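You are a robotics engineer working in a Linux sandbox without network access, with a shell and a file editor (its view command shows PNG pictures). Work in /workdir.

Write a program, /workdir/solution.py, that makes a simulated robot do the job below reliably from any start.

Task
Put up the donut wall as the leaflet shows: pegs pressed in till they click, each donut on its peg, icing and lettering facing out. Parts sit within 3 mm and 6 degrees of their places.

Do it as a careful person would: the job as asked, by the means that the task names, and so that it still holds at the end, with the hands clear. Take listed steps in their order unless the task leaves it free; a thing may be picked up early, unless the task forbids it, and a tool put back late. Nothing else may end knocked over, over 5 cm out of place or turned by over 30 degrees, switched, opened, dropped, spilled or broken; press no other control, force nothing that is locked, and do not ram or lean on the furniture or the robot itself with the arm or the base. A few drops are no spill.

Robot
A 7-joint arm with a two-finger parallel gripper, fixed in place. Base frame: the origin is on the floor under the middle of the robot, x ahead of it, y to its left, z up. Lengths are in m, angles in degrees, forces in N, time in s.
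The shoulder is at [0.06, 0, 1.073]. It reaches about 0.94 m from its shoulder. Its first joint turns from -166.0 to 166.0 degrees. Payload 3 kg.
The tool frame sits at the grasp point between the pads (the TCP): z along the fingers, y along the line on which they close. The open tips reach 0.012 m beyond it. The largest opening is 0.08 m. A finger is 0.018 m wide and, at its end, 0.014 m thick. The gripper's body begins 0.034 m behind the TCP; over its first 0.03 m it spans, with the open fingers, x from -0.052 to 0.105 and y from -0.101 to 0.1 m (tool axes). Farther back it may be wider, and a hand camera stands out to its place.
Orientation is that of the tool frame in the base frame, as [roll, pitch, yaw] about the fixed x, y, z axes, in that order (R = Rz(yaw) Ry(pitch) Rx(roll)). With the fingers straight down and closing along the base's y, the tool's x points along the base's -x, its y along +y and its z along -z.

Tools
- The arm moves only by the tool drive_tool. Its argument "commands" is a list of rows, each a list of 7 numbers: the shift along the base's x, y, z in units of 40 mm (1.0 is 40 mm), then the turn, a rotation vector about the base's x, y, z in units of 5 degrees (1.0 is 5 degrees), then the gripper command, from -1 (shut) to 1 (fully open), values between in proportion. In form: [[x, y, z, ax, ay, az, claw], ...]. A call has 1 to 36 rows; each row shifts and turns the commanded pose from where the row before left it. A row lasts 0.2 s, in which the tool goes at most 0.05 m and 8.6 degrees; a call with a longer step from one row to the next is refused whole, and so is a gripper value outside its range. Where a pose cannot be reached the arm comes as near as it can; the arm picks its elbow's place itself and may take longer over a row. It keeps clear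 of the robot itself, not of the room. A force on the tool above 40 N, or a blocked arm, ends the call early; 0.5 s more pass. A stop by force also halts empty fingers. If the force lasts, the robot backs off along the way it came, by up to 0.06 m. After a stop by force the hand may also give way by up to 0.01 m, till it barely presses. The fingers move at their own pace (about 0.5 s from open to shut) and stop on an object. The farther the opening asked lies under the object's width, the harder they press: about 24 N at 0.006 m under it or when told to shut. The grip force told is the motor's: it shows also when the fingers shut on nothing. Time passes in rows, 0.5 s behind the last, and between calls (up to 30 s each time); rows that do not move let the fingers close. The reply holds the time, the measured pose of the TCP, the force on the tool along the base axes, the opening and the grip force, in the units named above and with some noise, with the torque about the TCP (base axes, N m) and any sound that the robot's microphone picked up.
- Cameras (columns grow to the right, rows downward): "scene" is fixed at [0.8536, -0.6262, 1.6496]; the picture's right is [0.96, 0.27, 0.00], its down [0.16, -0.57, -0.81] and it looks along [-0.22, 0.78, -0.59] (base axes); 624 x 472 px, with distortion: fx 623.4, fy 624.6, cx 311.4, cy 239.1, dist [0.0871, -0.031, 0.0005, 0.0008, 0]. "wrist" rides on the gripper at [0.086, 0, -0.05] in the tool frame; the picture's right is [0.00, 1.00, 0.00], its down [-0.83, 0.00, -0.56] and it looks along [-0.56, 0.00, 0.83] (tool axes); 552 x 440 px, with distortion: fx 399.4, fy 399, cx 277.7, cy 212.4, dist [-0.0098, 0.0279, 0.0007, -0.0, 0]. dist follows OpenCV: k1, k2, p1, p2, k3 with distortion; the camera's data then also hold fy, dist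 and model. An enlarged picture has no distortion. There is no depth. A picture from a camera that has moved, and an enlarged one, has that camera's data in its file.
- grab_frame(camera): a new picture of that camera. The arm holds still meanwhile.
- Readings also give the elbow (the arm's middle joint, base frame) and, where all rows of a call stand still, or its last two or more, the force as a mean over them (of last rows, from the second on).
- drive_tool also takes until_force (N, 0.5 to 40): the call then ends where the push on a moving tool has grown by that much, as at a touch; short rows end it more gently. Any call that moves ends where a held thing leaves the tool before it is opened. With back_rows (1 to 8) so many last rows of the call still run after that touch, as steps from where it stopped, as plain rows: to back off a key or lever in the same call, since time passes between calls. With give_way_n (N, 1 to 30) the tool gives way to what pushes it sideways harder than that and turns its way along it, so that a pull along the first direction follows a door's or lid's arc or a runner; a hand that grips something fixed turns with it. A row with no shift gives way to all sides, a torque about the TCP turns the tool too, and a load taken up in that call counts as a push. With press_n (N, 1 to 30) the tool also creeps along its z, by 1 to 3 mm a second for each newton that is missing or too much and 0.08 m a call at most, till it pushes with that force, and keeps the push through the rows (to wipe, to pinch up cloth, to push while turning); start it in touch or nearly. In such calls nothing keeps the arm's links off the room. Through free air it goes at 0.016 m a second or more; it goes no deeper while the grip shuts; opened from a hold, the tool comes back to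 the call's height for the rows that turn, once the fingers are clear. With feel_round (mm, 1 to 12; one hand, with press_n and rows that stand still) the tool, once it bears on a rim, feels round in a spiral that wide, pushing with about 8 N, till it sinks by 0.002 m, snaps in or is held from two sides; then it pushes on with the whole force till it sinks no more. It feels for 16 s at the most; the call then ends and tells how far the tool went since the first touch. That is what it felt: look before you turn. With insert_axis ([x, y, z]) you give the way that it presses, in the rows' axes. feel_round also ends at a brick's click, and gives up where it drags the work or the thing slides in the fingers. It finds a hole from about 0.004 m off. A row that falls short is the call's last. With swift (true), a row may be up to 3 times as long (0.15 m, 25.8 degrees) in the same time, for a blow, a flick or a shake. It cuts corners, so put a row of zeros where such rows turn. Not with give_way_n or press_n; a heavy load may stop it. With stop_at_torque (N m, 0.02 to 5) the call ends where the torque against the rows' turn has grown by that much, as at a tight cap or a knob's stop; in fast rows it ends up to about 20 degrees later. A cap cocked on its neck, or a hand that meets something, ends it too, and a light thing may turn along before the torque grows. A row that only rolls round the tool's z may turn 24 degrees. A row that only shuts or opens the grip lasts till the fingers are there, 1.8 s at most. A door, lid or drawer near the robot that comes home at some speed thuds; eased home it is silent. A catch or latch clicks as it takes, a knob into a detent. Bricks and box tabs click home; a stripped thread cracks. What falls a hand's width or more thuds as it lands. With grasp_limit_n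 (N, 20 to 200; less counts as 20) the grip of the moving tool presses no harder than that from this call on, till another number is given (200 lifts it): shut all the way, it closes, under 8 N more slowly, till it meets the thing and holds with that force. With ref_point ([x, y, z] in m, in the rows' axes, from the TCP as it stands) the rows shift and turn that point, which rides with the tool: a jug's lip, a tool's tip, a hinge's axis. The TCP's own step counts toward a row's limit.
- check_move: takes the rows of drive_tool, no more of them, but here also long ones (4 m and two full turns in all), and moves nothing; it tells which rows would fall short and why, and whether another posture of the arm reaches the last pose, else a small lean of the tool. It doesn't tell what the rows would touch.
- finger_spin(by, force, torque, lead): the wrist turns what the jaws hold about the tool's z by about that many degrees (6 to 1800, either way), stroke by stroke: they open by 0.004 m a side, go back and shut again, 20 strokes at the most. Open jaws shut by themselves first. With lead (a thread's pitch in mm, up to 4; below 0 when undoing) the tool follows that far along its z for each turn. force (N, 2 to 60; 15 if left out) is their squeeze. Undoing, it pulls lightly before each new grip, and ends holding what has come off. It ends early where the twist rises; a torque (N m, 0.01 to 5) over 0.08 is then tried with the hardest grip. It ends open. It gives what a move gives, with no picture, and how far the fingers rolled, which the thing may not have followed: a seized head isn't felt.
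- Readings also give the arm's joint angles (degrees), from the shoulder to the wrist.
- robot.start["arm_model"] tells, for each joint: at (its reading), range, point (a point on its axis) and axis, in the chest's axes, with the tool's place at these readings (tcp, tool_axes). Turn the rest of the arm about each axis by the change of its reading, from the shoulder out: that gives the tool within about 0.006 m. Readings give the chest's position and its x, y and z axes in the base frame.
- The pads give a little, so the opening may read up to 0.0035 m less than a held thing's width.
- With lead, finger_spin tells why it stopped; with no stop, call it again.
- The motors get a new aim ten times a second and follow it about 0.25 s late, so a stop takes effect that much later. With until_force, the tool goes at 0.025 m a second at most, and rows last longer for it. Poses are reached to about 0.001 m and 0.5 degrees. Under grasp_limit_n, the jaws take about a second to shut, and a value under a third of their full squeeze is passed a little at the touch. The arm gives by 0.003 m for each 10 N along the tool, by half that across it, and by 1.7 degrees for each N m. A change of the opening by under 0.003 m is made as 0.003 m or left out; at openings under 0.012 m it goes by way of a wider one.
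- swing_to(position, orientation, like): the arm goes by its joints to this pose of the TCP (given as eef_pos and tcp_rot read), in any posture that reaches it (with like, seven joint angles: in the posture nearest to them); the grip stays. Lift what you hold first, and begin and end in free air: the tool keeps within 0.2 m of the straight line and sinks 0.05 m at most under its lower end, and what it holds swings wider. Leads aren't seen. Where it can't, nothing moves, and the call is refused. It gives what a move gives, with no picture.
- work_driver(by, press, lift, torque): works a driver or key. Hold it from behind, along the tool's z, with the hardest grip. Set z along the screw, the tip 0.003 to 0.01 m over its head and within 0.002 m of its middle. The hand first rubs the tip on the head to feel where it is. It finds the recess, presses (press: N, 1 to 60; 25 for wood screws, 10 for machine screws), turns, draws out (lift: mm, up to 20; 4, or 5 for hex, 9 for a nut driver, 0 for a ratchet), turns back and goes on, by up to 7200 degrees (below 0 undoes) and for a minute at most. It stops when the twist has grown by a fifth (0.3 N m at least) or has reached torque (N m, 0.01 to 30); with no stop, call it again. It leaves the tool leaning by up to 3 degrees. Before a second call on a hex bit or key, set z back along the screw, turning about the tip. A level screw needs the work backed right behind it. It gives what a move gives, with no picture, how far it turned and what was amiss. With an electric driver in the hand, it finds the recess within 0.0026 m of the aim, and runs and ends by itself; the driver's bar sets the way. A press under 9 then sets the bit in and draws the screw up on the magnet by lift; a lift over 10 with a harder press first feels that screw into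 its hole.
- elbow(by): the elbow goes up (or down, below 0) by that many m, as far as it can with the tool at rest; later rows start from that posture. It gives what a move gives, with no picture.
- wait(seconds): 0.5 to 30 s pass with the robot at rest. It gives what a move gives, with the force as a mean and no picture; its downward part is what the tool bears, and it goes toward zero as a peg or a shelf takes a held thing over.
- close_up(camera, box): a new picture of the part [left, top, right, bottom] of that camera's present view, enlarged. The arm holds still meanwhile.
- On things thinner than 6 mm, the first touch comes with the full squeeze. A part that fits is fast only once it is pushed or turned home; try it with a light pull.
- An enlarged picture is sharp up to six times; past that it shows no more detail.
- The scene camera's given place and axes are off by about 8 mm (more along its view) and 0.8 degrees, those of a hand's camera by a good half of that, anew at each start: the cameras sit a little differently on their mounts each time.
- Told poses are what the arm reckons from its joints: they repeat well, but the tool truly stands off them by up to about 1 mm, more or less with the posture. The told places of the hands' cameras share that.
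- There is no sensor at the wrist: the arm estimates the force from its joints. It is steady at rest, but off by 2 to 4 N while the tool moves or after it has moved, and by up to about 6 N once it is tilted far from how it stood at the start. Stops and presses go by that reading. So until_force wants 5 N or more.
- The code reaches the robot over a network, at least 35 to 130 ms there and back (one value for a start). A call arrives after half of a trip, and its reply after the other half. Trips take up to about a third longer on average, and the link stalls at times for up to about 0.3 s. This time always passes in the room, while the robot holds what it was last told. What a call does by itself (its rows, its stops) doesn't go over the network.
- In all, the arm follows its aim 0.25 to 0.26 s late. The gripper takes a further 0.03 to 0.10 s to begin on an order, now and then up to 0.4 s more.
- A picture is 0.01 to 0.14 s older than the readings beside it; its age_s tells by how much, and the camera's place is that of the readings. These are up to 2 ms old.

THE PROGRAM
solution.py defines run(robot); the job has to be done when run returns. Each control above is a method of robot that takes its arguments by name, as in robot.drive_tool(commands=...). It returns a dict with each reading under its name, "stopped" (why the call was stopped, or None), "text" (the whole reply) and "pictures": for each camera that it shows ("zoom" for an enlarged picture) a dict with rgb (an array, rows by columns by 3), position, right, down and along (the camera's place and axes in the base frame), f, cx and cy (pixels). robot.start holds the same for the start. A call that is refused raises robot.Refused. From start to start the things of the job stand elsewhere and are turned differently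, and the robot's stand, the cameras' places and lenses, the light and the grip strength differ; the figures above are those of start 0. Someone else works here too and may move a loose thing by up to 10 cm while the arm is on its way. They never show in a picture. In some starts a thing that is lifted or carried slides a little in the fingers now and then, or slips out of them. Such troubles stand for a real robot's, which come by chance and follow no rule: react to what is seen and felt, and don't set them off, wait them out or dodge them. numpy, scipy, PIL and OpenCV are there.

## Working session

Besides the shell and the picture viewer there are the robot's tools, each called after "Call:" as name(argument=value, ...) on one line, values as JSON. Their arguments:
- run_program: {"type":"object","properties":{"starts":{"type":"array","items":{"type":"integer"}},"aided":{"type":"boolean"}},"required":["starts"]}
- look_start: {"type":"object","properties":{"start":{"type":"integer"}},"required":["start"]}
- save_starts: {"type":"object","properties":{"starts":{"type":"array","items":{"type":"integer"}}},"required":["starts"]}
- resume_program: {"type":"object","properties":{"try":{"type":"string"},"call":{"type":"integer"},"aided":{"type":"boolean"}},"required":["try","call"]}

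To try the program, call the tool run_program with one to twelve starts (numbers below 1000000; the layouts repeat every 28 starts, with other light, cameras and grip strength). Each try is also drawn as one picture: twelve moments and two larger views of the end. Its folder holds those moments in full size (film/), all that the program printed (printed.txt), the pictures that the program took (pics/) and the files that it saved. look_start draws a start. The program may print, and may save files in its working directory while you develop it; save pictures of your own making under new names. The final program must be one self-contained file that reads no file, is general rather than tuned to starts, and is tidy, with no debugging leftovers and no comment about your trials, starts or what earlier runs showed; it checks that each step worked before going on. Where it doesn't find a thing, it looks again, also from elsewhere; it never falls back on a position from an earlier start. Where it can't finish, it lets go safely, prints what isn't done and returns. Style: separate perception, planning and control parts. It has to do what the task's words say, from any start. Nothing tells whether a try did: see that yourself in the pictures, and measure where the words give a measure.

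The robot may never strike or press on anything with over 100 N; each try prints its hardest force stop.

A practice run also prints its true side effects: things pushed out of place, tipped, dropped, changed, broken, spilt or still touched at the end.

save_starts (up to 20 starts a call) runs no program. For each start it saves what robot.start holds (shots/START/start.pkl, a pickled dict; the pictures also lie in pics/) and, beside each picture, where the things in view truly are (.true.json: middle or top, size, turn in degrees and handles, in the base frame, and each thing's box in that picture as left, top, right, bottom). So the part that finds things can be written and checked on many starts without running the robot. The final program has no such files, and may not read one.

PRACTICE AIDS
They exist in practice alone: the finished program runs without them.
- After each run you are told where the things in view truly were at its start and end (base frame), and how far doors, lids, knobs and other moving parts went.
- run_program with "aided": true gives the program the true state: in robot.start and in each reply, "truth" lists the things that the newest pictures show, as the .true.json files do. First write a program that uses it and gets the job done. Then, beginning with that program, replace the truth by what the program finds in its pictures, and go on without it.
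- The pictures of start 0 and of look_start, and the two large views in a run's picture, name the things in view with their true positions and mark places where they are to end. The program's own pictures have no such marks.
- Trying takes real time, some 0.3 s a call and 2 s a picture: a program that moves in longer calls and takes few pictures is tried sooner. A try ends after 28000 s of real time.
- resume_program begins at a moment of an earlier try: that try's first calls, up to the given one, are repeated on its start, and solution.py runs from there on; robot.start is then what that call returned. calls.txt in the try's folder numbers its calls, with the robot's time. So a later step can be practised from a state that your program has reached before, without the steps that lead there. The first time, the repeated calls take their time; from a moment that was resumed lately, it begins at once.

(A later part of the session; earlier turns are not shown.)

Call:
run_program(starts=[44,36,37,38,29,32,33,28], aided=true)

```text
start 44: the program ran to its end; ended at 374 s after 330 calls; force stops 0; side effects: none; picture: runs/022_start44/film.png
truly, at the start (base frame, m): peg board middle [0.206, 0.624, 0.856], turned 43.0 degrees; donut sign middle [0.301, 0.288, 0.761], turned -57.0 degrees; pink ring donut middle [0.701, 0.143, 0.756], turned -38.0 degrees; brown ring donut middle [0.534, 0.085, 0.757], turned 17.0 degrees; white ring donut middle [0.381, 0.155, 0.75], turned 29.0 degrees; white ring donut middle [0.752, 0.061, 0.755], turned 15.0 degrees; pink ring donut middle [0.609, -0.114, 0.755], turned 158.0 degrees; brown ring donut middle [0.453, 0.012, 0.755], turned -71.0 degrees; donut peg middle [0.27, 0.448, 0.773], turned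 -41.0 degrees; donut peg middle [0.301, 0.485, 0.773], turned -41.0 degrees; donut peg middle [0.333, 0.521, 0.773], turned -41.0 degrees; donut peg middle [0.306, 0.417, 0.773], turned -41.0 degrees; donut peg middle [0.338, 0.453, 0.773], turned -41.0 degrees; donut peg middle [0.369, 0.49, 0.773], turned -41.0 degrees; slate platter middle [0.605, 0.042, 0.743], turned -39.0 degrees
truly, at the end (base frame, m): peg board middle [0.206, 0.624, 0.856], turned 43.0 degrees; donut sign middle [0.301, 0.288, 0.761], turned -57.0 degrees; pink ring donut middle [0.701, 0.143, 0.756], turned -40.0 degrees; brown ring donut middle [0.534, 0.085, 0.757], turned 18.0 degrees; white ring donut middle [0.38, 0.156, 0.75], turned 30.0 degrees; white ring donut middle [0.753, 0.061, 0.755], turned 16.0 degrees; pink ring donut middle [0.61, -0.114, 0.755], turned 155.0 degrees; brown ring donut middle [0.453, 0.013, 0.755], turned -75.0 degrees; donut peg middle [0.27, 0.448, 0.773], turned -41.0 degrees; donut peg middle [0.301, 0.485, 0.773], turned -41.0 degrees; donut peg middle [0.333, 0.521, 0.773], turned -41.0 degrees; donut peg middle [0.306, 0.417, 0.773], turned -41.0 degrees; donut peg middle [0.338, 0.453, 0.773], turned -41.0 degrees; donut peg middle [0.369, 0.49, 0.773], turned -41.0 degrees; slate platter middle [0.605, 0.042, 0.743], turned -39.0 degrees; marble foot middle [0.488, 0.325, 0.756], turned -45.0 degrees
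C pink [ 0.61 -0.11  0.76] tilt14/0 53.2/0.5 49.6/0.0! 50.4/0.8 50.4/0.7 50.4/0.4 50.4/1.8 up 50.4/1.8 50.4/1.1 50.4/1.8
C pink [ 0.61 -0.11  0.76] tilt14/0 53.2/0.3 48.4/2.9! 49.6/4.0 50.4/1.0 50.4/0.7 50.4/1.3 up 50.4/1.1 50.4/0.8 50.4/1.1
C pink [ 0.61 -0.11  0.76] tilt14/0 53.2/0.1 49.6/2.3 49.2/1.3 49.2/1.6 49.2/1.9 49.2/1.2 up 49.2/1.3 49.2/1.7 49.2/1.2
D brown [0.45 0.01 0.76] tilt14/0 49.6/1.2! 49.6/1.6 49.6/1.4 49.6/1.1 49.6/1.3 up 49.6/1.2 49.6/0.9 49.6/0.7
D brown [0.45 0.01 0.76] tilt14/0 49.6/6.4 51.2/1.1 50.4/0.6 50.4/0.4 50.4/0.9 up 50.4/1.0 50.4/0.6 50.4/0.6
D brown [0.45 0.01 0.76] tilt14/0 51.2/1.6 50.4/0.3 50.4/0.1 50.4/0.0 50.8/1.7 up 50.8/0.8 50.8/1.3 50.8/0.9
E white [0.38 0.16 0.75] tilt0/0 49.2/0.0! 43.2/10.3 48.0/21.0 49.2/2.0 50.0/3.6 up 49.6/3.1 50.0/3.7 50.0/2.7
E white [0.38 0.16 0.75] tilt0/0 49.2/0.0! 48.8/2.0 48.8/2.7 48.8/2.1 48.8/1.5 up 48.8/2.6 48.8/0.0 49.6/3.2
E white [0.38 0.16 0.75] tilt0/0 47.6/2.5! 47.6/2.2 47.6/2.5 47.6/2.6 47.6/2.2 up 48.0/3.4 48.4/3.6 48.0/2.6
F white [0.75 0.06 0.76] tilt12/0 53.6/0.0 49.6/0.1! 49.6/0.0 44.8/12.1 49.2/1.5 50.0/1.9 up 50.4/2.5 50.4/2.3 50.4/2.3
F white [0.75 0.06 0.76] tilt12/0 53.2/0.0 49.6/1.5 49.6/1.5 49.6/0.9 49.6/1.3 49.6/1.6 up 49.6/0.6 49.6/1.2 49.6/2.0
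F white [0.75 0.06 0.76] tilt12/0 52.8/0.2 47.2/3.4! 44.8/12.6 46.4/16.2 49.6/0.7 49.6/1.4 up 49.6/1.8 49.6/1.4 49.6/1.6
A pink [0.7  0.14 0.76] tilt16/0 50.0/2.3 49.6/1.6 49.6/1.4 49.6/1.7 49.6/1.6 up 49.6/1.0 49.6/1.8 49.6/1.5
A pink [0.7  0.14 0.76] tilt16/0 50.0/0.9! 50.0/1.3 50.0/1.4 50.0/1.7 50.0/0.9 up 50.0/1.0 50.0/1.2 50.0/1.0
A pink [0.7  0.14 0.76] tilt16/0 50.4/0.9 50.4/0.9 50.4/1.0 50.4/0.5 50.4/1.0 up 50.4/0.7 50.4/0.7 50.4/1.1
B brown [0.53 0.09 0.76] tilt0/0 49.2/0.0! 47.6/21.1 49.6/1.4 49.2/1.5 49.2/2.0 up 49.2/1.9 49.2/1.9 49.2/2.0
B brown [0.53 0.09 0.76] tilt0/0 49.2/0.2! 48.8/0.0 49.6/2.0 49.6/1.5 49.6/1.9 up 49.6/2.7 49.6/1.6 49.6/1.9
B brown [0.53 0.09 0.76] tilt0/0 49.2/0.0! 45.2/1.4 49.2/1.6 49.2/1.9 49.2/1.9 up 49.2/1.5 49.2/1.7 49.2/1.8

start 36: the program ran to its end; ended at 338 s after 329 calls; force stops 0; side effects: none; picture: runs/022_start36/film.png
truly, at the start (base frame, m): peg board middle [0.614, 0.56, 0.856], turned -22.0 degrees; donut sign middle [0.705, 0.424, 0.761], turned 39.0 degrees; pink ring donut middle [0.436, 0.22, 0.75], turned -118.0 degrees; brown ring donut middle [0.41, 0.115, 0.75], turned 63.0 degrees; white ring donut middle [0.395, -0.126, 0.755], turned 30.0 degrees; white ring donut middle [0.505, 0.011, 0.75], turned -165.0 degrees; pink ring donut middle [0.654, -0.277, 0.757], turned -165.0 degrees; brown ring donut middle [0.601, -0.063, 0.75], turned 111.0 degrees; donut peg middle [0.419, 0.432, 0.773], turned -119.0 degrees; donut peg middle [0.461, 0.409, 0.773], turned -119.0 degrees; donut peg middle [0.503, 0.386, 0.773], turned -119.0 degrees; donut peg middle [0.396, 0.39, 0.773], turned -119.0 degrees; donut peg middle [0.438, 0.367, 0.773], turned -119.0 degrees; donut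 peg middle [0.48, 0.344, 0.773], turned -119.0 degrees; peg holder middle [0.449, 0.388, 0.748], turned -119.0 degrees; board holder middle [0.614, 0.56, 0.757], turned -112.0 degrees
truly, at the end (base frame, m): peg board middle [0.614, 0.56, 0.856], turned -22.0 degrees; donut sign middle [0.705, 0.424, 0.761], turned 39.0 degrees; pink ring donut middle [0.437, 0.221, 0.75], turned -118.0 degrees; brown ring donut middle [0.41, 0.115, 0.75], turned 65.0 degrees; white ring donut middle [0.396, -0.125, 0.755], turned 31.0 degrees; white ring donut middle [0.505, 0.011, 0.75], turned -165.0 degrees; pink ring donut middle [0.654, -0.276, 0.757], turned -165.0 degrees; brown ring donut middle [0.601, -0.064, 0.75], turned 106.0 degrees; donut peg middle [0.419, 0.432, 0.773], turned -119.0 degrees; donut peg middle [0.396, 0.39, 0.773], turned -119.0 degrees; donut peg middle [0.438, 0.367, 0.773], turned -119.0 degrees; donut peg middle [0.48, 0.344, 0.773], turned -119.0 degrees; slate platter middle [0.539, -0.21, 0.743], turned -90.0 degrees; marble foot middle [0.625, 0.135, 0.756], turned -90.0 degrees; donut wall leaflet middle [0.824, -0.125, 0.873], turned -90.0 degrees
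D pink [ 0.65 -0.28  0.76] tilt0/0 51.1/5.4 50.7/4.6 51.1/6.0 50.7/4.3 50.7/5.7 up 51.1/6.4 51.9/6.0 51.9/5.3
D pink [ 0.65 -0.28  0.76] tilt0/0 51.1/5.2 50.7/4.5 50.7/6.0 51.1/6.2 50.7/5.4 up 50.7/5.3 50.7/5.4 51.1/5.3
D pink [ 0.65 -0.28  0.76] tilt0/0 51.9/5.2 51.9/5.0 51.5/4.5 51.5/4.3 51.9/5.3 up 51.9/4.7 51.5/5.4 51.9/4.9
E brown [0.41 0.12 0.75] tilt0/0 49.5/0.8! 48.8/0.1 49.5/2.2 49.5/2.9 49.5/2.6 up 49.5/2.5 49.9/3.6 49.5/2.2
E brown [0.41 0.12 0.75] tilt0/0 49.5/1.3 49.5/1.7 49.5/2.1 49.5/1.7 49.5/2.4 up 49.5/2.1 49.9/3.5 49.5/1.8
E brown [0.41 0.12 0.75] tilt0/0 49.5/2.4 49.1/2.3 49.5/2.4 49.5/2.3 49.5/3.0 up 49.5/3.3 49.5/2.6 49.5/3.4
F white [ 0.39 -0.13  0.75] tilt12/0 52.6/0.1 49.5/1.5 49.9/1.9 49.9/2.5 49.9/2.4 49.9/2.2 up 49.5/0.9 49.5/1.0 49.5/1.3
F white [ 0.39 -0.13  0.75] tilt12/0 52.6/0.2 49.9/1.4 49.9/1.4 49.9/1.0 49.9/0.8 49.9/1.4 up 49.9/1.6 49.9/1.5 49.9/1.2
F white [ 0.39 -0.13  0.75] tilt12/0 53.0/0.1 49.9/1.4! 49.9/2.1 49.9/1.2 49.9/1.4 49.9/1.3 up 49.5/1.0 49.5/1.2 49.5/1.1
A trouble no white donut was found
B pink [0.44 0.22 0.75] tilt0/12 49.1/1.8 49.1/1.9 49.1/1.9 49.1/2.2 49.1/1.6 up 49.1/1.5 49.1/2.0 49.1/1.4
B pink [0.44 0.22 0.75] tilt0/12 49.5/1.6 44.1/14.3 49.5/1.4 49.5/2.0 49.5/1.9 up 49.5/1.5 49.5/1.8 49.5/2.2
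B pink [0.44 0.22 0.75] tilt0/12 49.5/2.5 49.1/1.8 49.1/1.5 49.1/1.4 49.1/1.3 up 49.1/2.0 49.1/2.0 49.1/1.9
C brown [ 0.6  -0.06  0.75] tilt0/0 53.4/0.1 49.9/2.2! 49.9/3.0 49.9/3.0 49.9/3.2 49.9/2.6 up 49.9/2.8 49.9/3.2 49.9/3.5
C brown [ 0.6  -0.06  0.75] tilt0/0 53.0/0.8 50.3/0.0! 51.1/2.2 51.1/2.9 51.1/3.2 51.1/2.7 up 51.1/2.6 51.1/3.3 51.1/3.3
C brown [ 0.6  -0.06  0.75] tilt0/0 53.0/0.1 50.3/2.9! 49.9/3.0 50.3/2.7 49.9/2.7 50.3/3.7 up 49.9/2.3 49.9/2.6 49.9/2.2

start 37: the program ran to its end; ended at 349 s after 322 calls; force stops 0; side effects: none; picture: runs/022_start37/film.png
truly, at the start (base frame, m): peg board middle [0.18, 0.733, 0.856], turned 47.0 degrees; donut sign middle [0.525, 0.76, 0.761], turned -48.0 degrees; pink ring donut middle [0.724, 0.136, 0.756], turned 18.0 degrees; brown ring donut middle [0.451, 0.3, 0.75], turned -32.0 degrees; white ring donut middle [0.425, 0.398, 0.75], turned -132.0 degrees; white ring donut middle [0.585, 0.222, 0.757], turned 33.0 degrees; pink ring donut middle [0.523, 0.368, 0.75], turned -92.0 degrees; brown ring donut middle [0.695, 0.276, 0.757], turned 120.0 degrees; donut peg middle [0.279, 0.493, 0.773], turned -43.0 degrees; donut peg middle [0.312, 0.527, 0.773], turned -43.0 degrees; donut peg middle [0.344, 0.562, 0.773], turned -43.0 degrees; donut peg middle [0.313, 0.46, 0.773], turned -43.0 degrees; donut peg middle [0.346, 0.494, 0.773], turned -43.0 degrees; donut peg middle [0.379, 0.529, 0.773], turned -43.0 degrees; slate platter middle [0.719, 0.255, 0.743], turned -50.0 degrees; marble foot middle [0.559, 0.537, 0.756], turned -45.0 degrees
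truly, at the end (base frame, m): peg board middle [0.18, 0.733, 0.856], turned 47.0 degrees; donut sign middle [0.525, 0.76, 0.761], turned -48.0 degrees; brown ring donut middle [0.452, 0.299, 0.75], turned -34.0 degrees; white ring donut middle [0.425, 0.398, 0.75], turned -132.0 degrees; pink ring donut middle [0.523, 0.369, 0.75], turned -92.0 degrees; brown ring donut middle [0.695, 0.276, 0.757], turned 120.0 degrees; donut peg middle [0.279, 0.493, 0.773], turned -43.0 degrees; donut peg middle [0.312, 0.527, 0.773], turned -43.0 degrees; donut peg middle [0.344, 0.562, 0.773], turned -43.0 degrees; donut peg middle [0.313, 0.46, 0.773], turned -43.0 degrees; donut peg middle [0.346, 0.494, 0.773], turned -43.0 degrees; donut peg middle [0.379, 0.529, 0.773], turned -43.0 degrees; peg holder middle [0.329, 0.511, 0.748], turned -43.0 degrees; marble foot middle [0.559, 0.537, 0.756], turned -45.0 degrees; slate platter middle [0.719, 0.255, 0.743], turned -50.0 degrees
F pink [0.52 0.37 0.75] tilt0/0 51.8/2.6 49.6/2.3! 49.6/2.3 49.6/2.8 49.6/2.3 49.6/2.9 up 49.6/2.1 49.6/1.9 50.0/3.1
F pink [0.52 0.37 0.75] tilt0/0 51.4/1.9 49.2/2.0! 49.2/1.7 49.2/2.0 49.2/2.3 49.2/2.1 up 49.2/1.6 49.2/1.6 49.2/1.9
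F pink [0.52 0.37 0.75] tilt0/0 53.6/2.4 48.5/2.0! 48.8/3.2 48.5/2.1 48.5/2.7 48.8/2.9 up 48.5/2.5 48.8/2.4 48.5/2.3
A brown [0.45 0.3  0.75] tilt0/0 50.7/0.4! 46.2/12.9 51.4/3.2 51.1/2.4 51.1/1.8 up 51.1/2.7 51.1/2.6 51.1/2.7
A brown [0.45 0.3  0.75] tilt0/0 50.7/3.4! 50.3/2.1 50.3/1.5 50.3/1.9 50.3/2.1 up 50.3/2.5 50.3/2.5 50.3/2.1
A brown [0.45 0.3  0.75] tilt0/0 51.1/2.5 51.1/1.8 51.1/2.3 51.1/1.8 51.1/1.8 up 51.1/1.8 51.1/1.9 51.1/1.9
B trouble no white donut was found
C trouble no white donut was found
D pink [0.72 0.14 0.76] tilt15/0 51.1/1.5 51.4/1.7 51.1/1.3 51.1/1.4 51.1/1.1 up 51.1/1.8 51.1/1.4 51.1/1.7
D pink [0.72 0.14 0.76] tilt15/0 51.1/1.6 51.1/1.4 51.1/1.3 51.1/0.8 51.1/1.5 up 51.1/1.0 51.1/1.3 51.1/1.1
D pink [0.72 0.14 0.76] tilt15/0 50.7/1.7 50.7/1.3 50.7/2.0 50.7/1.7 50.7/1.6 up 50.7/1.1 50.7/1.5 50.7/1.3
E brown [0.45 0.3  0.75] tilt0/0 43.7/10.5! 50.0/2.5 50.0/2.2 50.0/2.4 50.0/2.5 up 50.0/2.6 50.0/2.3 50.0/2.1
E brown [0.45 0.3  0.75] tilt0/0 48.8/3.7 50.0/2.2 50.0/2.8 50.0/2.5 50.0/2.2 up 50.0/2.4 50.0/2.2 50.3/2.8
E brown [0.45 0.3  0.75] tilt0/0 48.5/2.5! 48.5/2.2 48.5/2.0 48.5/2.1 48.5/2.1 up 48.5/2.5 48.5/2.3 48.5/2.3

start 38: the program ran to its end; ended at 317 s after 285 calls; force stops 0; side effects: none; picture: runs/022_start38/film.png
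truly, at the start (base frame, m): peg board middle [0.107, 0.672, 0.856], turned 48.0 degrees; donut sign middle [0.013, 0.76, 0.761], turned -173.0 degrees; pink ring donut middle [0.376, 0.262, 0.75], turned 157.0 degrees; brown ring donut middle [0.568, 0.278, 0.757], turned 48.0 degrees; white ring donut middle [0.702, 0.147, 0.756], turned 25.0 degrees; white ring donut middle [0.529, 0.149, 0.757], turned 63.0 degrees; pink ring donut middle [0.636, 0.314, 0.757], turned -120.0 degrees; brown ring donut middle [0.57, 0.003, 0.75], turned 28.0 degrees; donut peg middle [0.115, 0.563, 0.773], turned -58.0 degrees; donut peg middle [0.155, 0.588, 0.773], turned -58.0 degrees; donut peg middle [0.196, 0.614, 0.773], turned -58.0 degrees; donut peg middle [0.14, 0.522, 0.773], turned -58.0 degrees; donut peg middle [0.181, 0.548, 0.773], turned -58.0 degrees; donut peg middle [0.221, 0.574, 0.773], turned -58.0 degrees; slate platter middle [0.597, 0.195, 0.743], turned -58.0 degrees; marble foot middle [0.417, 0.467, 0.756], turned -45.0 degrees
truly, at the end (base frame, m): peg board middle [0.107, 0.672, 0.856], turned 48.0 degrees; donut sign middle [0.013, 0.76, 0.761], turned -173.0 degrees; pink ring donut middle [0.312, 0.226, 0.75], turned 155.0 degrees; brown ring donut middle [0.566, 0.278, 0.757], turned 48.0 degrees; white ring donut middle [0.701, 0.146, 0.756], turned 26.0 degrees; white ring donut middle [0.528, 0.149, 0.757], turned 60.0 degrees; pink ring donut middle [0.636, 0.315, 0.757], turned -120.0 degrees; brown ring donut middle [0.569, 0.003, 0.75], turned 26.0 degrees; donut peg middle [0.115, 0.563, 0.773], turned -58.0 degrees; donut peg middle [0.155, 0.588, 0.773], turned -58.0 degrees; donut peg middle [0.196, 0.614, 0.773], turned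 -58.0 degrees; donut peg middle [0.14, 0.522, 0.773], turned -58.0 degrees; donut peg middle [0.181, 0.548, 0.773], turned -58.0 degrees; donut peg middle [0.221, 0.574, 0.773], turned -58.0 degrees; slate platter middle [0.597, 0.195, 0.743], turned -58.0 degrees; donut wall leaflet middle [0.742, 0.423, 0.873], turned -45.0 degrees
C trouble the fingers met something
D brown [0.57 0.   0.75] tilt0/0 51.0/1.6! 50.2/0.1 51.0/3.2 51.0/2.6 51.0/2.4 up 51.0/2.7 51.3/2.6 51.0/2.9
D brown [0.57 0.   0.75] tilt0/0 50.8/2.8 50.8/2.8 50.8/2.3 50.8/2.1 51.0/2.9 up 50.8/2.4 50.8/2.8 50.8/2.4
D brown [0.57 0.   0.75] tilt0/0 51.0/3.6 50.8/2.9 51.0/3.1 50.5/3.1 50.8/3.2 up 50.5/2.3 50.8/2.3 50.8/2.8
E white [0.53 0.15 0.76] tilt0/0 49.6/7.1 49.9/1.3 47.6/2.5 47.3/2.3 47.3/1.8 up 47.6/3.2 47.6/2.6 47.6/2.8
E white [0.53 0.15 0.76] tilt0/0 48.4/2.9! 48.7/4.0 49.3/4.5 49.0/4.2 49.3/5.7 up 49.3/5.6 49.3/2.0 49.3/3.0
E white [0.53 0.15 0.76] tilt0/0 50.2/3.9 50.2/3.8 50.5/5.2 50.2/3.5 50.2/3.9 up 50.5/5.4 50.8/5.6 50.8/5.6
F white [0.7  0.15 0.76] tilt15/0 53.1/1.2 49.3/1.0! 49.3/1.2 49.3/1.0 49.3/0.6 49.3/1.2 up 49.3/1.3 49.3/1.3 49.3/1.1
F white [0.7  0.15 0.76] tilt15/0 53.4/0.0 49.0/1.3! 48.7/1.2 48.7/1.4 48.7/1.5 48.7/1.0 up 48.7/1.3 48.7/1.0 48.7/0.7
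F white [0.7  0.15 0.76] tilt15/0 53.1/1.4 48.7/2.1! 48.7/1.7 48.7/1.2 48.7/1.1 48.7/1.2 up 48.7/0.9 48.7/1.4 48.7/1.3
A pink [0.63 0.31 0.76] tilt0/0 51.6/3.2 51.6/4.1 51.3/3.3 51.3/2.4 51.3/2.3 up 51.3/2.5 51.6/2.8 51.6/3.4
A pink [0.63 0.31 0.76] tilt0/0 51.0/2.2 51.3/3.2 51.0/2.3 51.0/2.0 51.0/1.7 up 51.0/2.7 51.0/2.3 51.3/2.5
A pink [0.63 0.31 0.76] tilt0/0 51.3/3.4 51.0/1.8 51.0/1.6 51.3/2.6 51.0/1.9 up 51.3/3.6 51.3/2.8 51.0/2.6
B brown [0.57 0.28 0.76] tilt0/0 50.2/3.4 50.2/3.6 49.9/2.0 49.9/1.2 49.6/1.4 up 49.9/2.4 49.9/1.9 50.2/3.5
B brown [0.57 0.28 0.76] tilt0/0 49.6/2.6! 49.3/1.3 49.3/1.3 49.6/3.3 49.3/2.6 up 49.3/2.8 49.3/2.6 49.3/2.8
B brown [0.57 0.28 0.76] tilt0/0 47.6/25.6 49.9/3.1 49.6/2.6 49.6/1.7 49.6/1.8 up 49.6/2.1 49.6/2.2 49.6/2.6

start 29: the program ran to its end; ended at 314 s after 280 calls; force stops 0; side effects: none; picture: runs/022_start29/film.png
truly, at the start (base frame, m): peg board middle [0.268, 0.648, 0.856], turned 73.0 degrees; donut sign middle [0.45, 0.383, 0.761], turned 55.0 degrees; pink ring donut middle [0.616, 0.108, 0.75], turned -158.0 degrees; brown ring donut middle [0.544, 0.21, 0.75], turned 102.0 degrees; white ring donut middle [0.555, 0.352, 0.75], turned -109.0 degrees; white ring donut middle [0.857, 0.29, 0.756], turned 139.0 degrees; pink ring donut middle [0.78, -0.002, 0.75], turned -151.0 degrees; brown ring donut middle [0.72, 0.256, 0.756], turned -131.0 degrees; donut peg middle [0.343, 0.438, 0.773], turned -43.0 degrees; donut peg middle [0.376, 0.473, 0.773], turned -43.0 degrees; donut peg middle [0.408, 0.508, 0.773], turned -43.0 degrees; donut peg middle [0.379, 0.405, 0.773], turned -43.0 degrees; donut peg middle [0.411, 0.441, 0.773], turned -43.0 degrees; donut peg middle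 [0.444, 0.476, 0.773], turned -43.0 degrees; peg holder middle [0.394, 0.457, 0.748], turned -43.0 degrees; board holder middle [0.268, 0.648, 0.757], turned -17.0 degrees
truly, at the end (base frame, m): peg board middle [0.268, 0.648, 0.856], turned 73.0 degrees; donut sign middle [0.45, 0.383, 0.761], turned 55.0 degrees; pink ring donut middle [0.615, 0.109, 0.75], turned -151.0 degrees; brown ring donut middle [0.544, 0.21, 0.75], turned 102.0 degrees; white ring donut middle [0.899, 0.302, 0.755], turned 138.0 degrees; pink ring donut middle [0.78, -0.002, 0.75], turned -151.0 degrees; brown ring donut middle [0.713, 0.262, 0.754], turned -124.0 degrees; donut peg middle [0.343, 0.438, 0.773], turned -43.0 degrees; donut peg middle [0.376, 0.473, 0.773], turned -43.0 degrees; donut peg middle [0.379, 0.405, 0.773], turned -43.0 degrees; donut peg middle [0.411, 0.441, 0.773], turned -43.0 degrees; slate platter middle [0.787, 0.183, 0.743], turned -58.0 degrees; marble foot middle [0.629, 0.467, 0.756], turned -45.0 degrees; donut wall leaflet middle [0.934, 0.434, 0.873], turned -46.0 degrees; peg holder middle [0.394, 0.457, 0.748], turned -43.0 degrees
F pink [0.61 0.11 0.75] tilt0/0 53.0/2.4 47.8/2.4! 48.1/2.6 48.1/2.7 47.8/2.5 47.8/2.5 up 48.1/3.0 47.8/2.9 47.8/2.3
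F pink [0.61 0.11 0.75] tilt0/0 53.3/1.6 48.1/1.7! 48.4/2.6 48.4/2.5 48.1/2.3 48.1/1.7 up 48.4/3.2 48.1/2.5 48.1/2.7
F pink [0.61 0.11 0.75] tilt0/0 53.3/0.9 49.7/0.1! 43.2/9.3 44.2/14.6 48.6/3.5 50.2/3.0 up 49.9/1.3 49.9/1.8 50.2/2.6
A unreachable
B white [0.55 0.35 0.75] tilt0/0 47.3/3.0! 49.7/7.0 48.1/2.9 48.1/2.0 48.1/1.9 up 48.1/2.5 48.1/2.6 48.4/3.3
B white [0.55 0.35 0.75] tilt0/0 48.1/2.5! 48.1/2.1 48.1/2.1 48.1/2.6 48.1/2.4 up 48.1/2.2 48.1/1.9 48.1/2.1
B white [0.55 0.35 0.75] tilt0/0 47.3/2.3! 47.6/3.0 47.3/2.1 47.6/3.3 47.3/2.4 up 47.3/2.3 47.3/2.0 47.3/2.4
C white [0.86 0.29 0.75] tilt12/36 53.6/0.7 48.1/1.7! 44.7/13.9 49.9/1.7 49.9/1.3 49.9/1.3 up 49.9/1.2 49.9/1.3 49.9/0.9
C white [0.86 0.29 0.75] tilt12/36 53.3/0.6 50.2/0.1! 43.7/11.1 48.1/25.0 50.2/8.1 50.2/1.1 up 49.9/0.7 49.9/0.8 49.9/0.9
C white [0.86 0.29 0.75] tilt12/36 53.0/0.0 49.1/1.4! 48.9/1.2 48.9/1.3 48.9/1.1 48.9/0.2 up 48.9/1.0 48.9/1.3 48.9/1.1
D pink [0.61 0.11 0.75] tilt0/0 50.2/2.9! 50.2/3.0 50.2/3.1 50.2/2.6 50.2/2.6 up 50.4/2.8 50.4/3.2 50.4/3.1
D pink [0.61 0.11 0.75] tilt0/0 50.4/2.9! 50.4/3.1 50.4/2.7 50.4/2.8 50.4/2.9 up 50.4/2.7 50.4/2.7 50.4/2.7
D pink [0.61 0.11 0.75] tilt0/0 51.2/2.8 51.2/2.4 51.2/2.3 51.2/2.4 51.2/2.7 up 51.2/3.0 51.2/2.4 51.2/2.8
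E brown [0.72 0.26 0.75] tilt17/0 49.4/0.9! 49.1/1.0 49.1/0.6 49.1/0.6 49.1/0.6 up 49.1/0.6 49.1/0.9 49.4/1.7
E brown [0.72 0.26 0.75] tilt17/0 49.7/2.4 49.4/1.9 49.4/2.2 49.4/2.1 49.4/2.7 up 49.1/1.2 49.1/1.2 49.1/1.5
E brown [0.72 0.26 0.75] tilt17/0 48.6/3.9 48.1/2.6 48.1/2.8 48.1/3.0 48.1/2.4 up 47.6/0.8 47.6/1.3 47.8/1.4

start 32: the program ran to its end; ended at 386 s after 334 calls; force stops 0; side effects: none; picture: runs/022_start32/film.png
truly, at the start (base frame, m): peg board middle [0.248, 0.651, 0.856], turned 42.0 degrees; donut sign middle [0.458, 0.685, 0.761], turned 129.0 degrees; pink ring donut middle [0.922, 0.195, 0.757], turned 101.0 degrees; brown ring donut middle [0.492, 0.322, 0.75], turned -128.0 degrees; white ring donut middle [0.592, 0.235, 0.75], turned 162.0 degrees; white ring donut middle [0.781, 0.198, 0.757], turned 153.0 degrees; pink ring donut middle [0.819, 0.301, 0.757], turned -97.0 degrees; brown ring donut middle [0.852, 0.124, 0.757], turned 146.0 degrees; donut peg middle [0.284, 0.537, 0.773], turned -54.0 degrees; donut peg middle [0.322, 0.565, 0.773], turned -54.0 degrees; donut peg middle [0.361, 0.594, 0.773], turned -54.0 degrees; donut peg middle [0.312, 0.498, 0.773], turned -54.0 degrees; donut peg middle [0.351, 0.527, 0.773], turned -54.0 degrees; donut peg middle [0.389, 0.555, 0.773], turned -54.0 degrees; board holder middle [0.248, 0.651, 0.757], turned -48.0 degrees; peg holder middle [0.336, 0.546, 0.748], turned -54.0 degrees
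truly, at the end (base frame, m): peg board middle [0.248, 0.651, 0.856], turned 42.0 degrees; donut sign middle [0.458, 0.685, 0.761], turned 129.0 degrees; pink ring donut middle [0.922, 0.196, 0.757], turned 100.0 degrees; white ring donut middle [0.593, 0.235, 0.75], turned 165.0 degrees; white ring donut middle [0.781, 0.198, 0.757], turned 156.0 degrees; brown ring donut middle [0.851, 0.125, 0.757], turned 150.0 degrees; donut peg middle [0.284, 0.537, 0.773], turned -54.0 degrees; donut peg middle [0.322, 0.565, 0.773], turned -54.0 degrees; donut peg middle [0.361, 0.594, 0.773], turned -54.0 degrees; donut peg middle [0.312, 0.498, 0.773], turned -54.0 degrees; donut peg middle [0.351, 0.527, 0.773], turned -54.0 degrees; donut peg middle [0.389, 0.555, 0.773], turned -54.0 degrees; slate platter middle [0.799, 0.195, 0.743], turned -48.0 degrees; donut wall leaflet middle [0.954, 0.423, 0.873], turned -45.0 degrees; marble foot middle [0.629, 0.467, 0.756], turned -45.0 degrees
B pink [0.82 0.3  0.76] tilt0/12 47.3/3.8! 48.5/2.9 48.2/1.9 48.2/1.6 48.2/1.9 up 48.2/1.6 48.2/1.8 48.3/2.0
B pink [0.82 0.3  0.76] tilt0/12 47.9/2.6! 47.7/2.2 47.7/2.4 47.7/1.9 47.6/2.5 up 47.6/2.0 47.6/2.4 47.7/2.2
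B pink [0.82 0.3  0.76] tilt0/12 49.4/2.5 49.3/2.0 49.2/2.3 49.2/1.7 49.2/1.8 up 49.3/2.2 49.2/1.6 49.2/2.3
C brown [0.85 0.12 0.76] tilt0/12 53.2/0.1 49.0/1.7! 49.1/1.8 49.1/1.8 49.2/1.7 49.0/1.7 up 49.1/1.5 49.1/1.9 49.2/2.2
C brown [0.85 0.12 0.76] tilt0/12 53.2/0.1 49.5/1.9! 49.4/1.1 49.3/1.0 49.5/1.5 49.5/1.8 up 49.4/1.3 49.6/2.7 49.6/1.8
C brown [0.85 0.12 0.76] tilt0/12 53.5/0.0 50.0/2.3! 50.0/1.8 50.0/1.6 50.2/2.5 50.0/1.8 up 50.0/2.4 50.0/2.0 50.2/2.3
D white [0.59 0.23 0.75] tilt0/0 51.0/2.8 51.0/2.2 51.0/2.8 51.0/2.8 51.0/3.3 up 51.0/3.2 51.0/2.6 51.0/2.5
D white [0.59 0.23 0.75] tilt0/0 50.2/3.0! 50.2/2.2 50.4/3.5 50.3/2.2 50.3/2.8 up 50.2/2.6 50.3/2.8 50.3/3.1
D white [0.59 0.23 0.75] tilt0/0 50.6/4.6! 50.7/5.0 50.6/4.3 50.0/0.0 51.8/6.0 up 51.8/5.5 51.8/6.1 51.8/5.4
E white [0.78 0.2  0.76] tilt0/0 49.1/0.3! 44.4/14.9 45.5/17.2 48.4/26.6 48.8/2.5 up 48.7/1.8 48.7/2.0 48.8/1.8
E white [0.78 0.2  0.76] tilt0/0 48.1/3.9! 47.9/2.1 47.9/2.1 47.9/2.9 47.9/2.6 up 47.9/2.4 47.9/2.2 47.7/2.3
E white [0.78 0.2  0.76] tilt0/0 48.5/2.1! 48.6/1.9 48.5/1.7 48.5/2.0 48.5/1.6 up 48.5/1.8 48.5/2.0 48.6/2.0
F pink [0.92 0.2  0.76] tilt0/36 51.2/1.9 48.5/2.1 48.5/2.1 48.5/1.4 48.5/1.9 48.5/1.6 up 48.5/1.5 48.5/1.8 48.5/1.8
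F pink [0.92 0.2  0.76] tilt0/36 52.8/0.3 47.6/2.8! 48.4/1.9 48.3/2.3 48.3/1.8 48.3/2.2 up 48.3/2.1 48.3/1.9 48.3/1.6
F pink [0.92 0.2  0.76] tilt0/36 54.0/0.0 49.6/1.6 49.5/1.5 49.5/0.9 49.5/1.6 49.5/1.1 up 49.5/1.4 49.5/1.7 49.6/1.6
A brown [0.85 0.13 0.76] tilt11/12 49.6/1.6! 49.5/0.8 49.5/1.3 49.5/1.3 49.5/1.3 up 49.5/1.0 49.5/1.3 49.5/1.5
A brown [0.85 0.13 0.76] tilt11/12 49.6/0.8! 49.6/1.2 49.6/1.3 49.6/1.1 49.6/1.0 up 49.6/1.0 49.6/1.4 49.6/1.6
A brown [0.85 0.13 0.76] tilt11/12 49.7/1.0! 49.7/1.3 49.7/0.7 49.6/1.2 49.7/1.1 up 49.7/1.0 49.7/1.4 49.7/1.0

start 33: the program ran to its end; ended at 354 s after 332 calls; force stops 0; side effects: none; picture: runs/022_start33/film.png
truly, at the start (base frame, m): peg board middle [0.157, 0.712, 0.856], turned 35.0 degrees; donut sign middle [0.328, 0.691, 0.761], turned -71.0 degrees; pink ring donut middle [0.475, 0.267, 0.75], turned 158.0 degrees; brown ring donut middle [0.828, 0.171, 0.75], turned -3.0 degrees; white ring donut middle [0.546, 0.131, 0.757], turned 169.0 degrees; white ring donut middle [0.696, 0.19, 0.757], turned -70.0 degrees; pink ring donut middle [0.423, 0.204, 0.75], turned -141.0 degrees; brown ring donut middle [0.38, 0.333, 0.75], turned -104.0 degrees; donut peg middle [0.161, 0.541, 0.773], turned -61.0 degrees; donut peg middle [0.203, 0.565, 0.773], turned -61.0 degrees; donut peg middle [0.245, 0.588, 0.773], turned -61.0 degrees; donut peg middle [0.185, 0.499, 0.773], turned -61.0 degrees; donut peg middle [0.227, 0.523, 0.773], turned -61.0 degrees; donut peg middle [0.269, 0.546, 0.773], turned -61.0 degrees; peg holder middle [0.215, 0.544, 0.748], turned -61.0 degrees; board holder middle [0.157, 0.712, 0.757], turned -55.0 degrees
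truly, at the end (base frame, m): peg board middle [0.157, 0.712, 0.856], turned 35.0 degrees; donut sign middle [0.328, 0.691, 0.761], turned -71.0 degrees; pink ring donut middle [0.513, 0.222, 0.75], turned 160.0 degrees; brown ring donut middle [0.828, 0.17, 0.75], turned 0.0 degrees; white ring donut middle [0.547, 0.131, 0.757], turned 170.0 degrees; white ring donut middle [0.696, 0.19, 0.757], turned -68.0 degrees; pink ring donut middle [0.423, 0.205, 0.75], turned -137.0 degrees; brown ring donut middle [0.38, 0.332, 0.75], turned -104.0 degrees; slate platter middle [0.635, 0.15, 0.743], turned -48.0 degrees; donut wall leaflet middle [0.79, 0.43, 0.873], turned -43.0 degrees
C pink [0.42 0.2  0.75] tilt0/0 53.4/1.0 50.0/2.8! 49.8/2.5 50.0/2.5 50.0/2.2 50.2/3.1 up 49.8/1.9 49.8/1.6 49.8/2.1
C pink [0.42 0.2  0.75] tilt0/0 53.0/1.3 50.7/2.6 50.7/3.0 50.7/2.5 50.7/2.9 50.7/3.0 up 50.7/2.4 50.5/1.8 50.7/2.8
C pink [0.42 0.2  0.75] tilt0/0 52.8/0.1 50.3/2.3 50.5/3.1 50.5/3.3 50.7/3.1 50.5/2.7 up 50.3/3.0 50.3/2.5 50.5/2.8
D brown [0.38 0.33 0.75] tilt0/0 51.1/3.5! 51.3/3.3 51.1/2.3 51.1/2.8 51.3/3.1 up 51.1/2.5 51.1/2.4 51.3/3.3
D brown [0.38 0.33 0.75] tilt0/0 51.1/3.3 50.9/2.5 51.3/2.8 51.3/3.5 50.9/2.4 up 51.1/2.8 51.1/2.1 51.1/2.0
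D brown [0.38 0.33 0.75] tilt0/0 49.0/2.8! 49.2/3.8 49.4/4.1 49.0/2.5 49.2/3.8 up 49.0/2.4 49.2/3.4 49.0/2.4
E white [0.55 0.13 0.76] tilt0/0 49.6/2.9 49.6/2.3 49.8/3.5 49.6/2.4 49.6/2.9 up 49.8/3.6 49.4/2.0 49.4/2.2
E white [0.55 0.13 0.76] tilt0/0 49.8/2.3 50.2/4.3 50.0/4.2 49.8/2.0 49.8/2.3 up 49.8/2.8 49.8/3.0 49.6/2.4
E white [0.55 0.13 0.76] tilt0/0 49.2/2.3! 49.6/3.5 49.0/2.2 49.2/2.6 49.2/2.6 up 49.2/2.6 49.2/2.5 49.2/3.3
F white [0.7  0.19 0.76] tilt0/0 54.3/0.1 49.8/2.1 49.8/1.7 49.8/1.5 49.8/1.7 49.8/1.8 up 49.8/1.4 49.8/1.4 49.8/1.5
F white [0.7  0.19 0.76] tilt0/0 53.4/2.4 49.8/2.0 49.8/2.1 49.8/2.4 49.8/1.7 49.8/1.3 up 49.8/1.5 49.8/1.5 50.2/3.1
F white [0.7  0.19 0.76] tilt0/0 53.6/1.9 50.0/1.9 49.8/1.5 49.8/1.2 50.0/1.4 49.8/1.7 up 50.0/1.7 50.0/1.7 50.2/3.4
A pink [0.51 0.22 0.75] tilt0/0 50.5/2.2 50.9/3.4 50.9/3.2 50.9/3.1 50.9/2.2 up 50.7/3.0 50.9/2.7 50.9/2.8
A pink [0.51 0.22 0.75] tilt0/0 50.7/3.1 50.5/2.2 50.5/2.0 50.5/3.0 50.5/2.6 up 50.5/2.4 50.5/2.8 50.5/2.8
A pink [0.51 0.22 0.75] tilt0/0 51.1/3.1 51.1/2.7 51.1/3.1 51.1/2.7 51.1/2.4 up 51.1/2.7 51.1/2.6 51.1/2.7
B brown [0.83 0.17 0.75] tilt0/12 49.6/2.1 49.8/2.9 49.6/2.0 49.8/2.5 49.8/2.5 up 49.6/1.6 49.6/2.2 49.6/1.2
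B brown [0.83 0.17 0.75] tilt0/12 49.0/1.8! 49.0/2.3 49.0/2.2 49.0/1.5 49.2/2.6 up 49.2/2.5 49.2/2.9 49.0/2.7
B brown [0.83 0.17 0.75] tilt0/12 49.6/2.8 49.4/1.8 49.6/2.5 50.0/4.5 50.0/4.4 up 50.0/4.0 50.3/6.1 50.0/4.2

start 28: the program ran to its end; ended at 362 s after 335 calls; force stops 1, the hardest at 40 N; side effects: none; picture: runs/022_start28/film.png
truly, at the start (base frame, m): peg board middle [0.288, 0.704, 0.856], turned 53.0 degrees; donut sign middle [0.388, 0.488, 0.761], turned -115.0 degrees; pink ring donut middle [0.651, 0.188, 0.757], turned -165.0 degrees; brown ring donut middle [0.484, 0.397, 0.75], turned 59.0 degrees; white ring donut middle [0.552, 0.312, 0.75], turned 124.0 degrees; white ring donut middle [0.888, 0.2, 0.755], turned 115.0 degrees; pink ring donut middle [0.749, 0.347, 0.756], turned 39.0 degrees; brown ring donut middle [0.772, 0.106, 0.757], turned -83.0 degrees; donut peg middle [0.26, 0.556, 0.773], turned -45.0 degrees; donut peg middle [0.294, 0.59, 0.773], turned -45.0 degrees; donut peg middle [0.328, 0.624, 0.773], turned -45.0 degrees; donut peg middle [0.294, 0.522, 0.773], turned -45.0 degrees; donut peg middle [0.328, 0.556, 0.773], turned -45.0 degrees; donut peg middle [0.362, 0.59, 0.773], turned -45.0 degrees; peg holder middle [0.311, 0.573, 0.748], turned -45.0 degrees; marble foot middle [0.594, 0.502, 0.756], turned -45.0 degrees
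truly, at the end (base frame, m): peg board middle [0.288, 0.704, 0.856], turned 53.0 degrees; donut sign middle [0.388, 0.488, 0.761], turned -115.0 degrees; pink ring donut middle [0.652, 0.187, 0.757], turned -165.0 degrees; brown ring donut middle [0.483, 0.396, 0.75], turned 59.0 degrees; white ring donut middle [0.888, 0.198, 0.755], turned 115.0 degrees; pink ring donut middle [0.748, 0.348, 0.756], turned 40.0 degrees; brown ring donut middle [0.773, 0.106, 0.757], turned -80.0 degrees; donut peg middle [0.294, 0.59, 0.773], turned -45.0 degrees; donut peg middle [0.328, 0.624, 0.773], turned -45.0 degrees; donut peg middle [0.362, 0.59, 0.773], turned -45.0 degrees; slate platter middle [0.771, 0.214, 0.743], turned -38.0 degrees; donut wall leaflet middle [0.922, 0.447, 0.873], turned -43.0 degrees; marble foot middle [0.594, 0.502, 0.756], turned -45.0 degrees
C pink [0.65 0.19 0.76] tilt0/0 53.3/1.6 50.0/1.2! 50.0/1.6 49.8/1.9 50.0/2.0 50.0/1.5 up 50.0/1.7 50.0/1.6 49.8/1.1
C pink [0.65 0.19 0.76] tilt0/0 53.3/1.6 49.8/1.5 49.8/1.2 49.8/1.3 49.8/1.8 49.8/1.6 up 49.8/1.7 49.8/1.7 49.8/1.6
C pink [0.65 0.19 0.76] tilt0/0 53.3/1.4 49.8/1.9! 49.8/1.8 49.8/2.0 49.8/1.6 49.8/1.8 up 49.8/1.5 49.8/1.2 49.8/1.6
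D brown [0.48 0.4  0.75] tilt0/0 51.2/2.5 51.2/2.8 51.4/3.2 51.2/2.0 51.1/2.5 up 51.4/2.7 51.1/2.1 51.4/3.0
D brown [0.48 0.4  0.75] tilt0/0 51.2/9.2 51.1/2.3 51.1/2.2 51.1/2.4 51.2/2.8 up 51.1/2.2 51.4/3.3 51.2/2.1
D brown [0.48 0.4  0.75] tilt0/0 51.5/3.7 51.2/2.9 51.5/3.7 51.5/2.9 51.2/2.4 up 51.2/2.0 51.2/3.0 51.2/2.7
E white [0.55 0.31 0.75] tilt0/0 49.0/2.1! 49.0/1.7 49.0/2.0 49.0/1.5 49.0/1.7 up 49.0/2.3 49.0/1.8 49.0/1.6
E white [0.55 0.31 0.75] tilt0/0 52.5/2.7 53.6/1.2 53.8/1.3 53.8/1.4 53.8/1.3 up 49.1/0.9 49.1/1.7 49.3/2.2
E white [0.55 0.31 0.75] tilt0/0 49.0/1.7 48.9/1.8 48.9/2.2 48.9/1.5 48.9/1.4 up 48.9/2.1 48.9/2.0 48.9/2.2
F white [0.89 0.2  0.76] tilt12/36 53.1/0.5 49.6/1.3 49.6/1.3 49.6/1.1 49.6/1.4 49.6/0.9 up 49.6/1.0 49.6/1.3 49.6/1.6
F white [0.89 0.2  0.76] tilt12/36 54.6/0.1 50.1/2.3 49.8/1.3 49.8/1.6 49.8/1.4 49.8/1.2 up 49.8/0.7 49.8/0.9 50.0/1.9
F white [0.89 0.2  0.76] tilt12/36 53.1/0.4 49.4/1.2! 49.4/1.4 49.4/0.8 49.4/1.0 49.4/1.4 up 49.4/1.2 49.4/0.9 49.4/1.2
A pink [0.75 0.35 0.76] tilt14/0 50.5/1.0 50.7/0.4 50.5/0.8 50.5/0.4 50.5/0.8 up 50.5/0.4 50.5/0.9 50.5/0.7
A pink [0.75 0.35 0.76] tilt14/0 50.3/0.1! 50.5/0.5 50.5/1.7 50.5/1.0 50.5/0.6 up 50.5/0.5 50.5/0.5 50.5/0.8
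A pink [0.75 0.35 0.76] tilt14/0 50.8/0.6 50.8/0.7 50.8/0.5 50.8/0.7 50.8/1.0 up 50.8/0.0 50.8/0.7 50.8/0.5
B brown [0.77 0.11 0.76] tilt0/0 49.4/2.4 49.4/2.3 49.7/3.0 49.4/3.0 49.8/3.3 up 49.6/2.8 49.4/2.4 49.6/2.8
B brown [0.77 0.11 0.76] tilt0/0 49.6/3.5 49.3/2.4 49.6/3.3 49.6/2.4 49.3/2.1 up 49.3/2.3 49.3/2.5 49.3/1.8
B brown [0.77 0.11 0.76] tilt0/0 49.8/2.1 49.7/1.9 49.8/2.6 49.8/2.3 49.8/2.5 up 49.8/2.4 49.8/2.7 50.0/3.4
```

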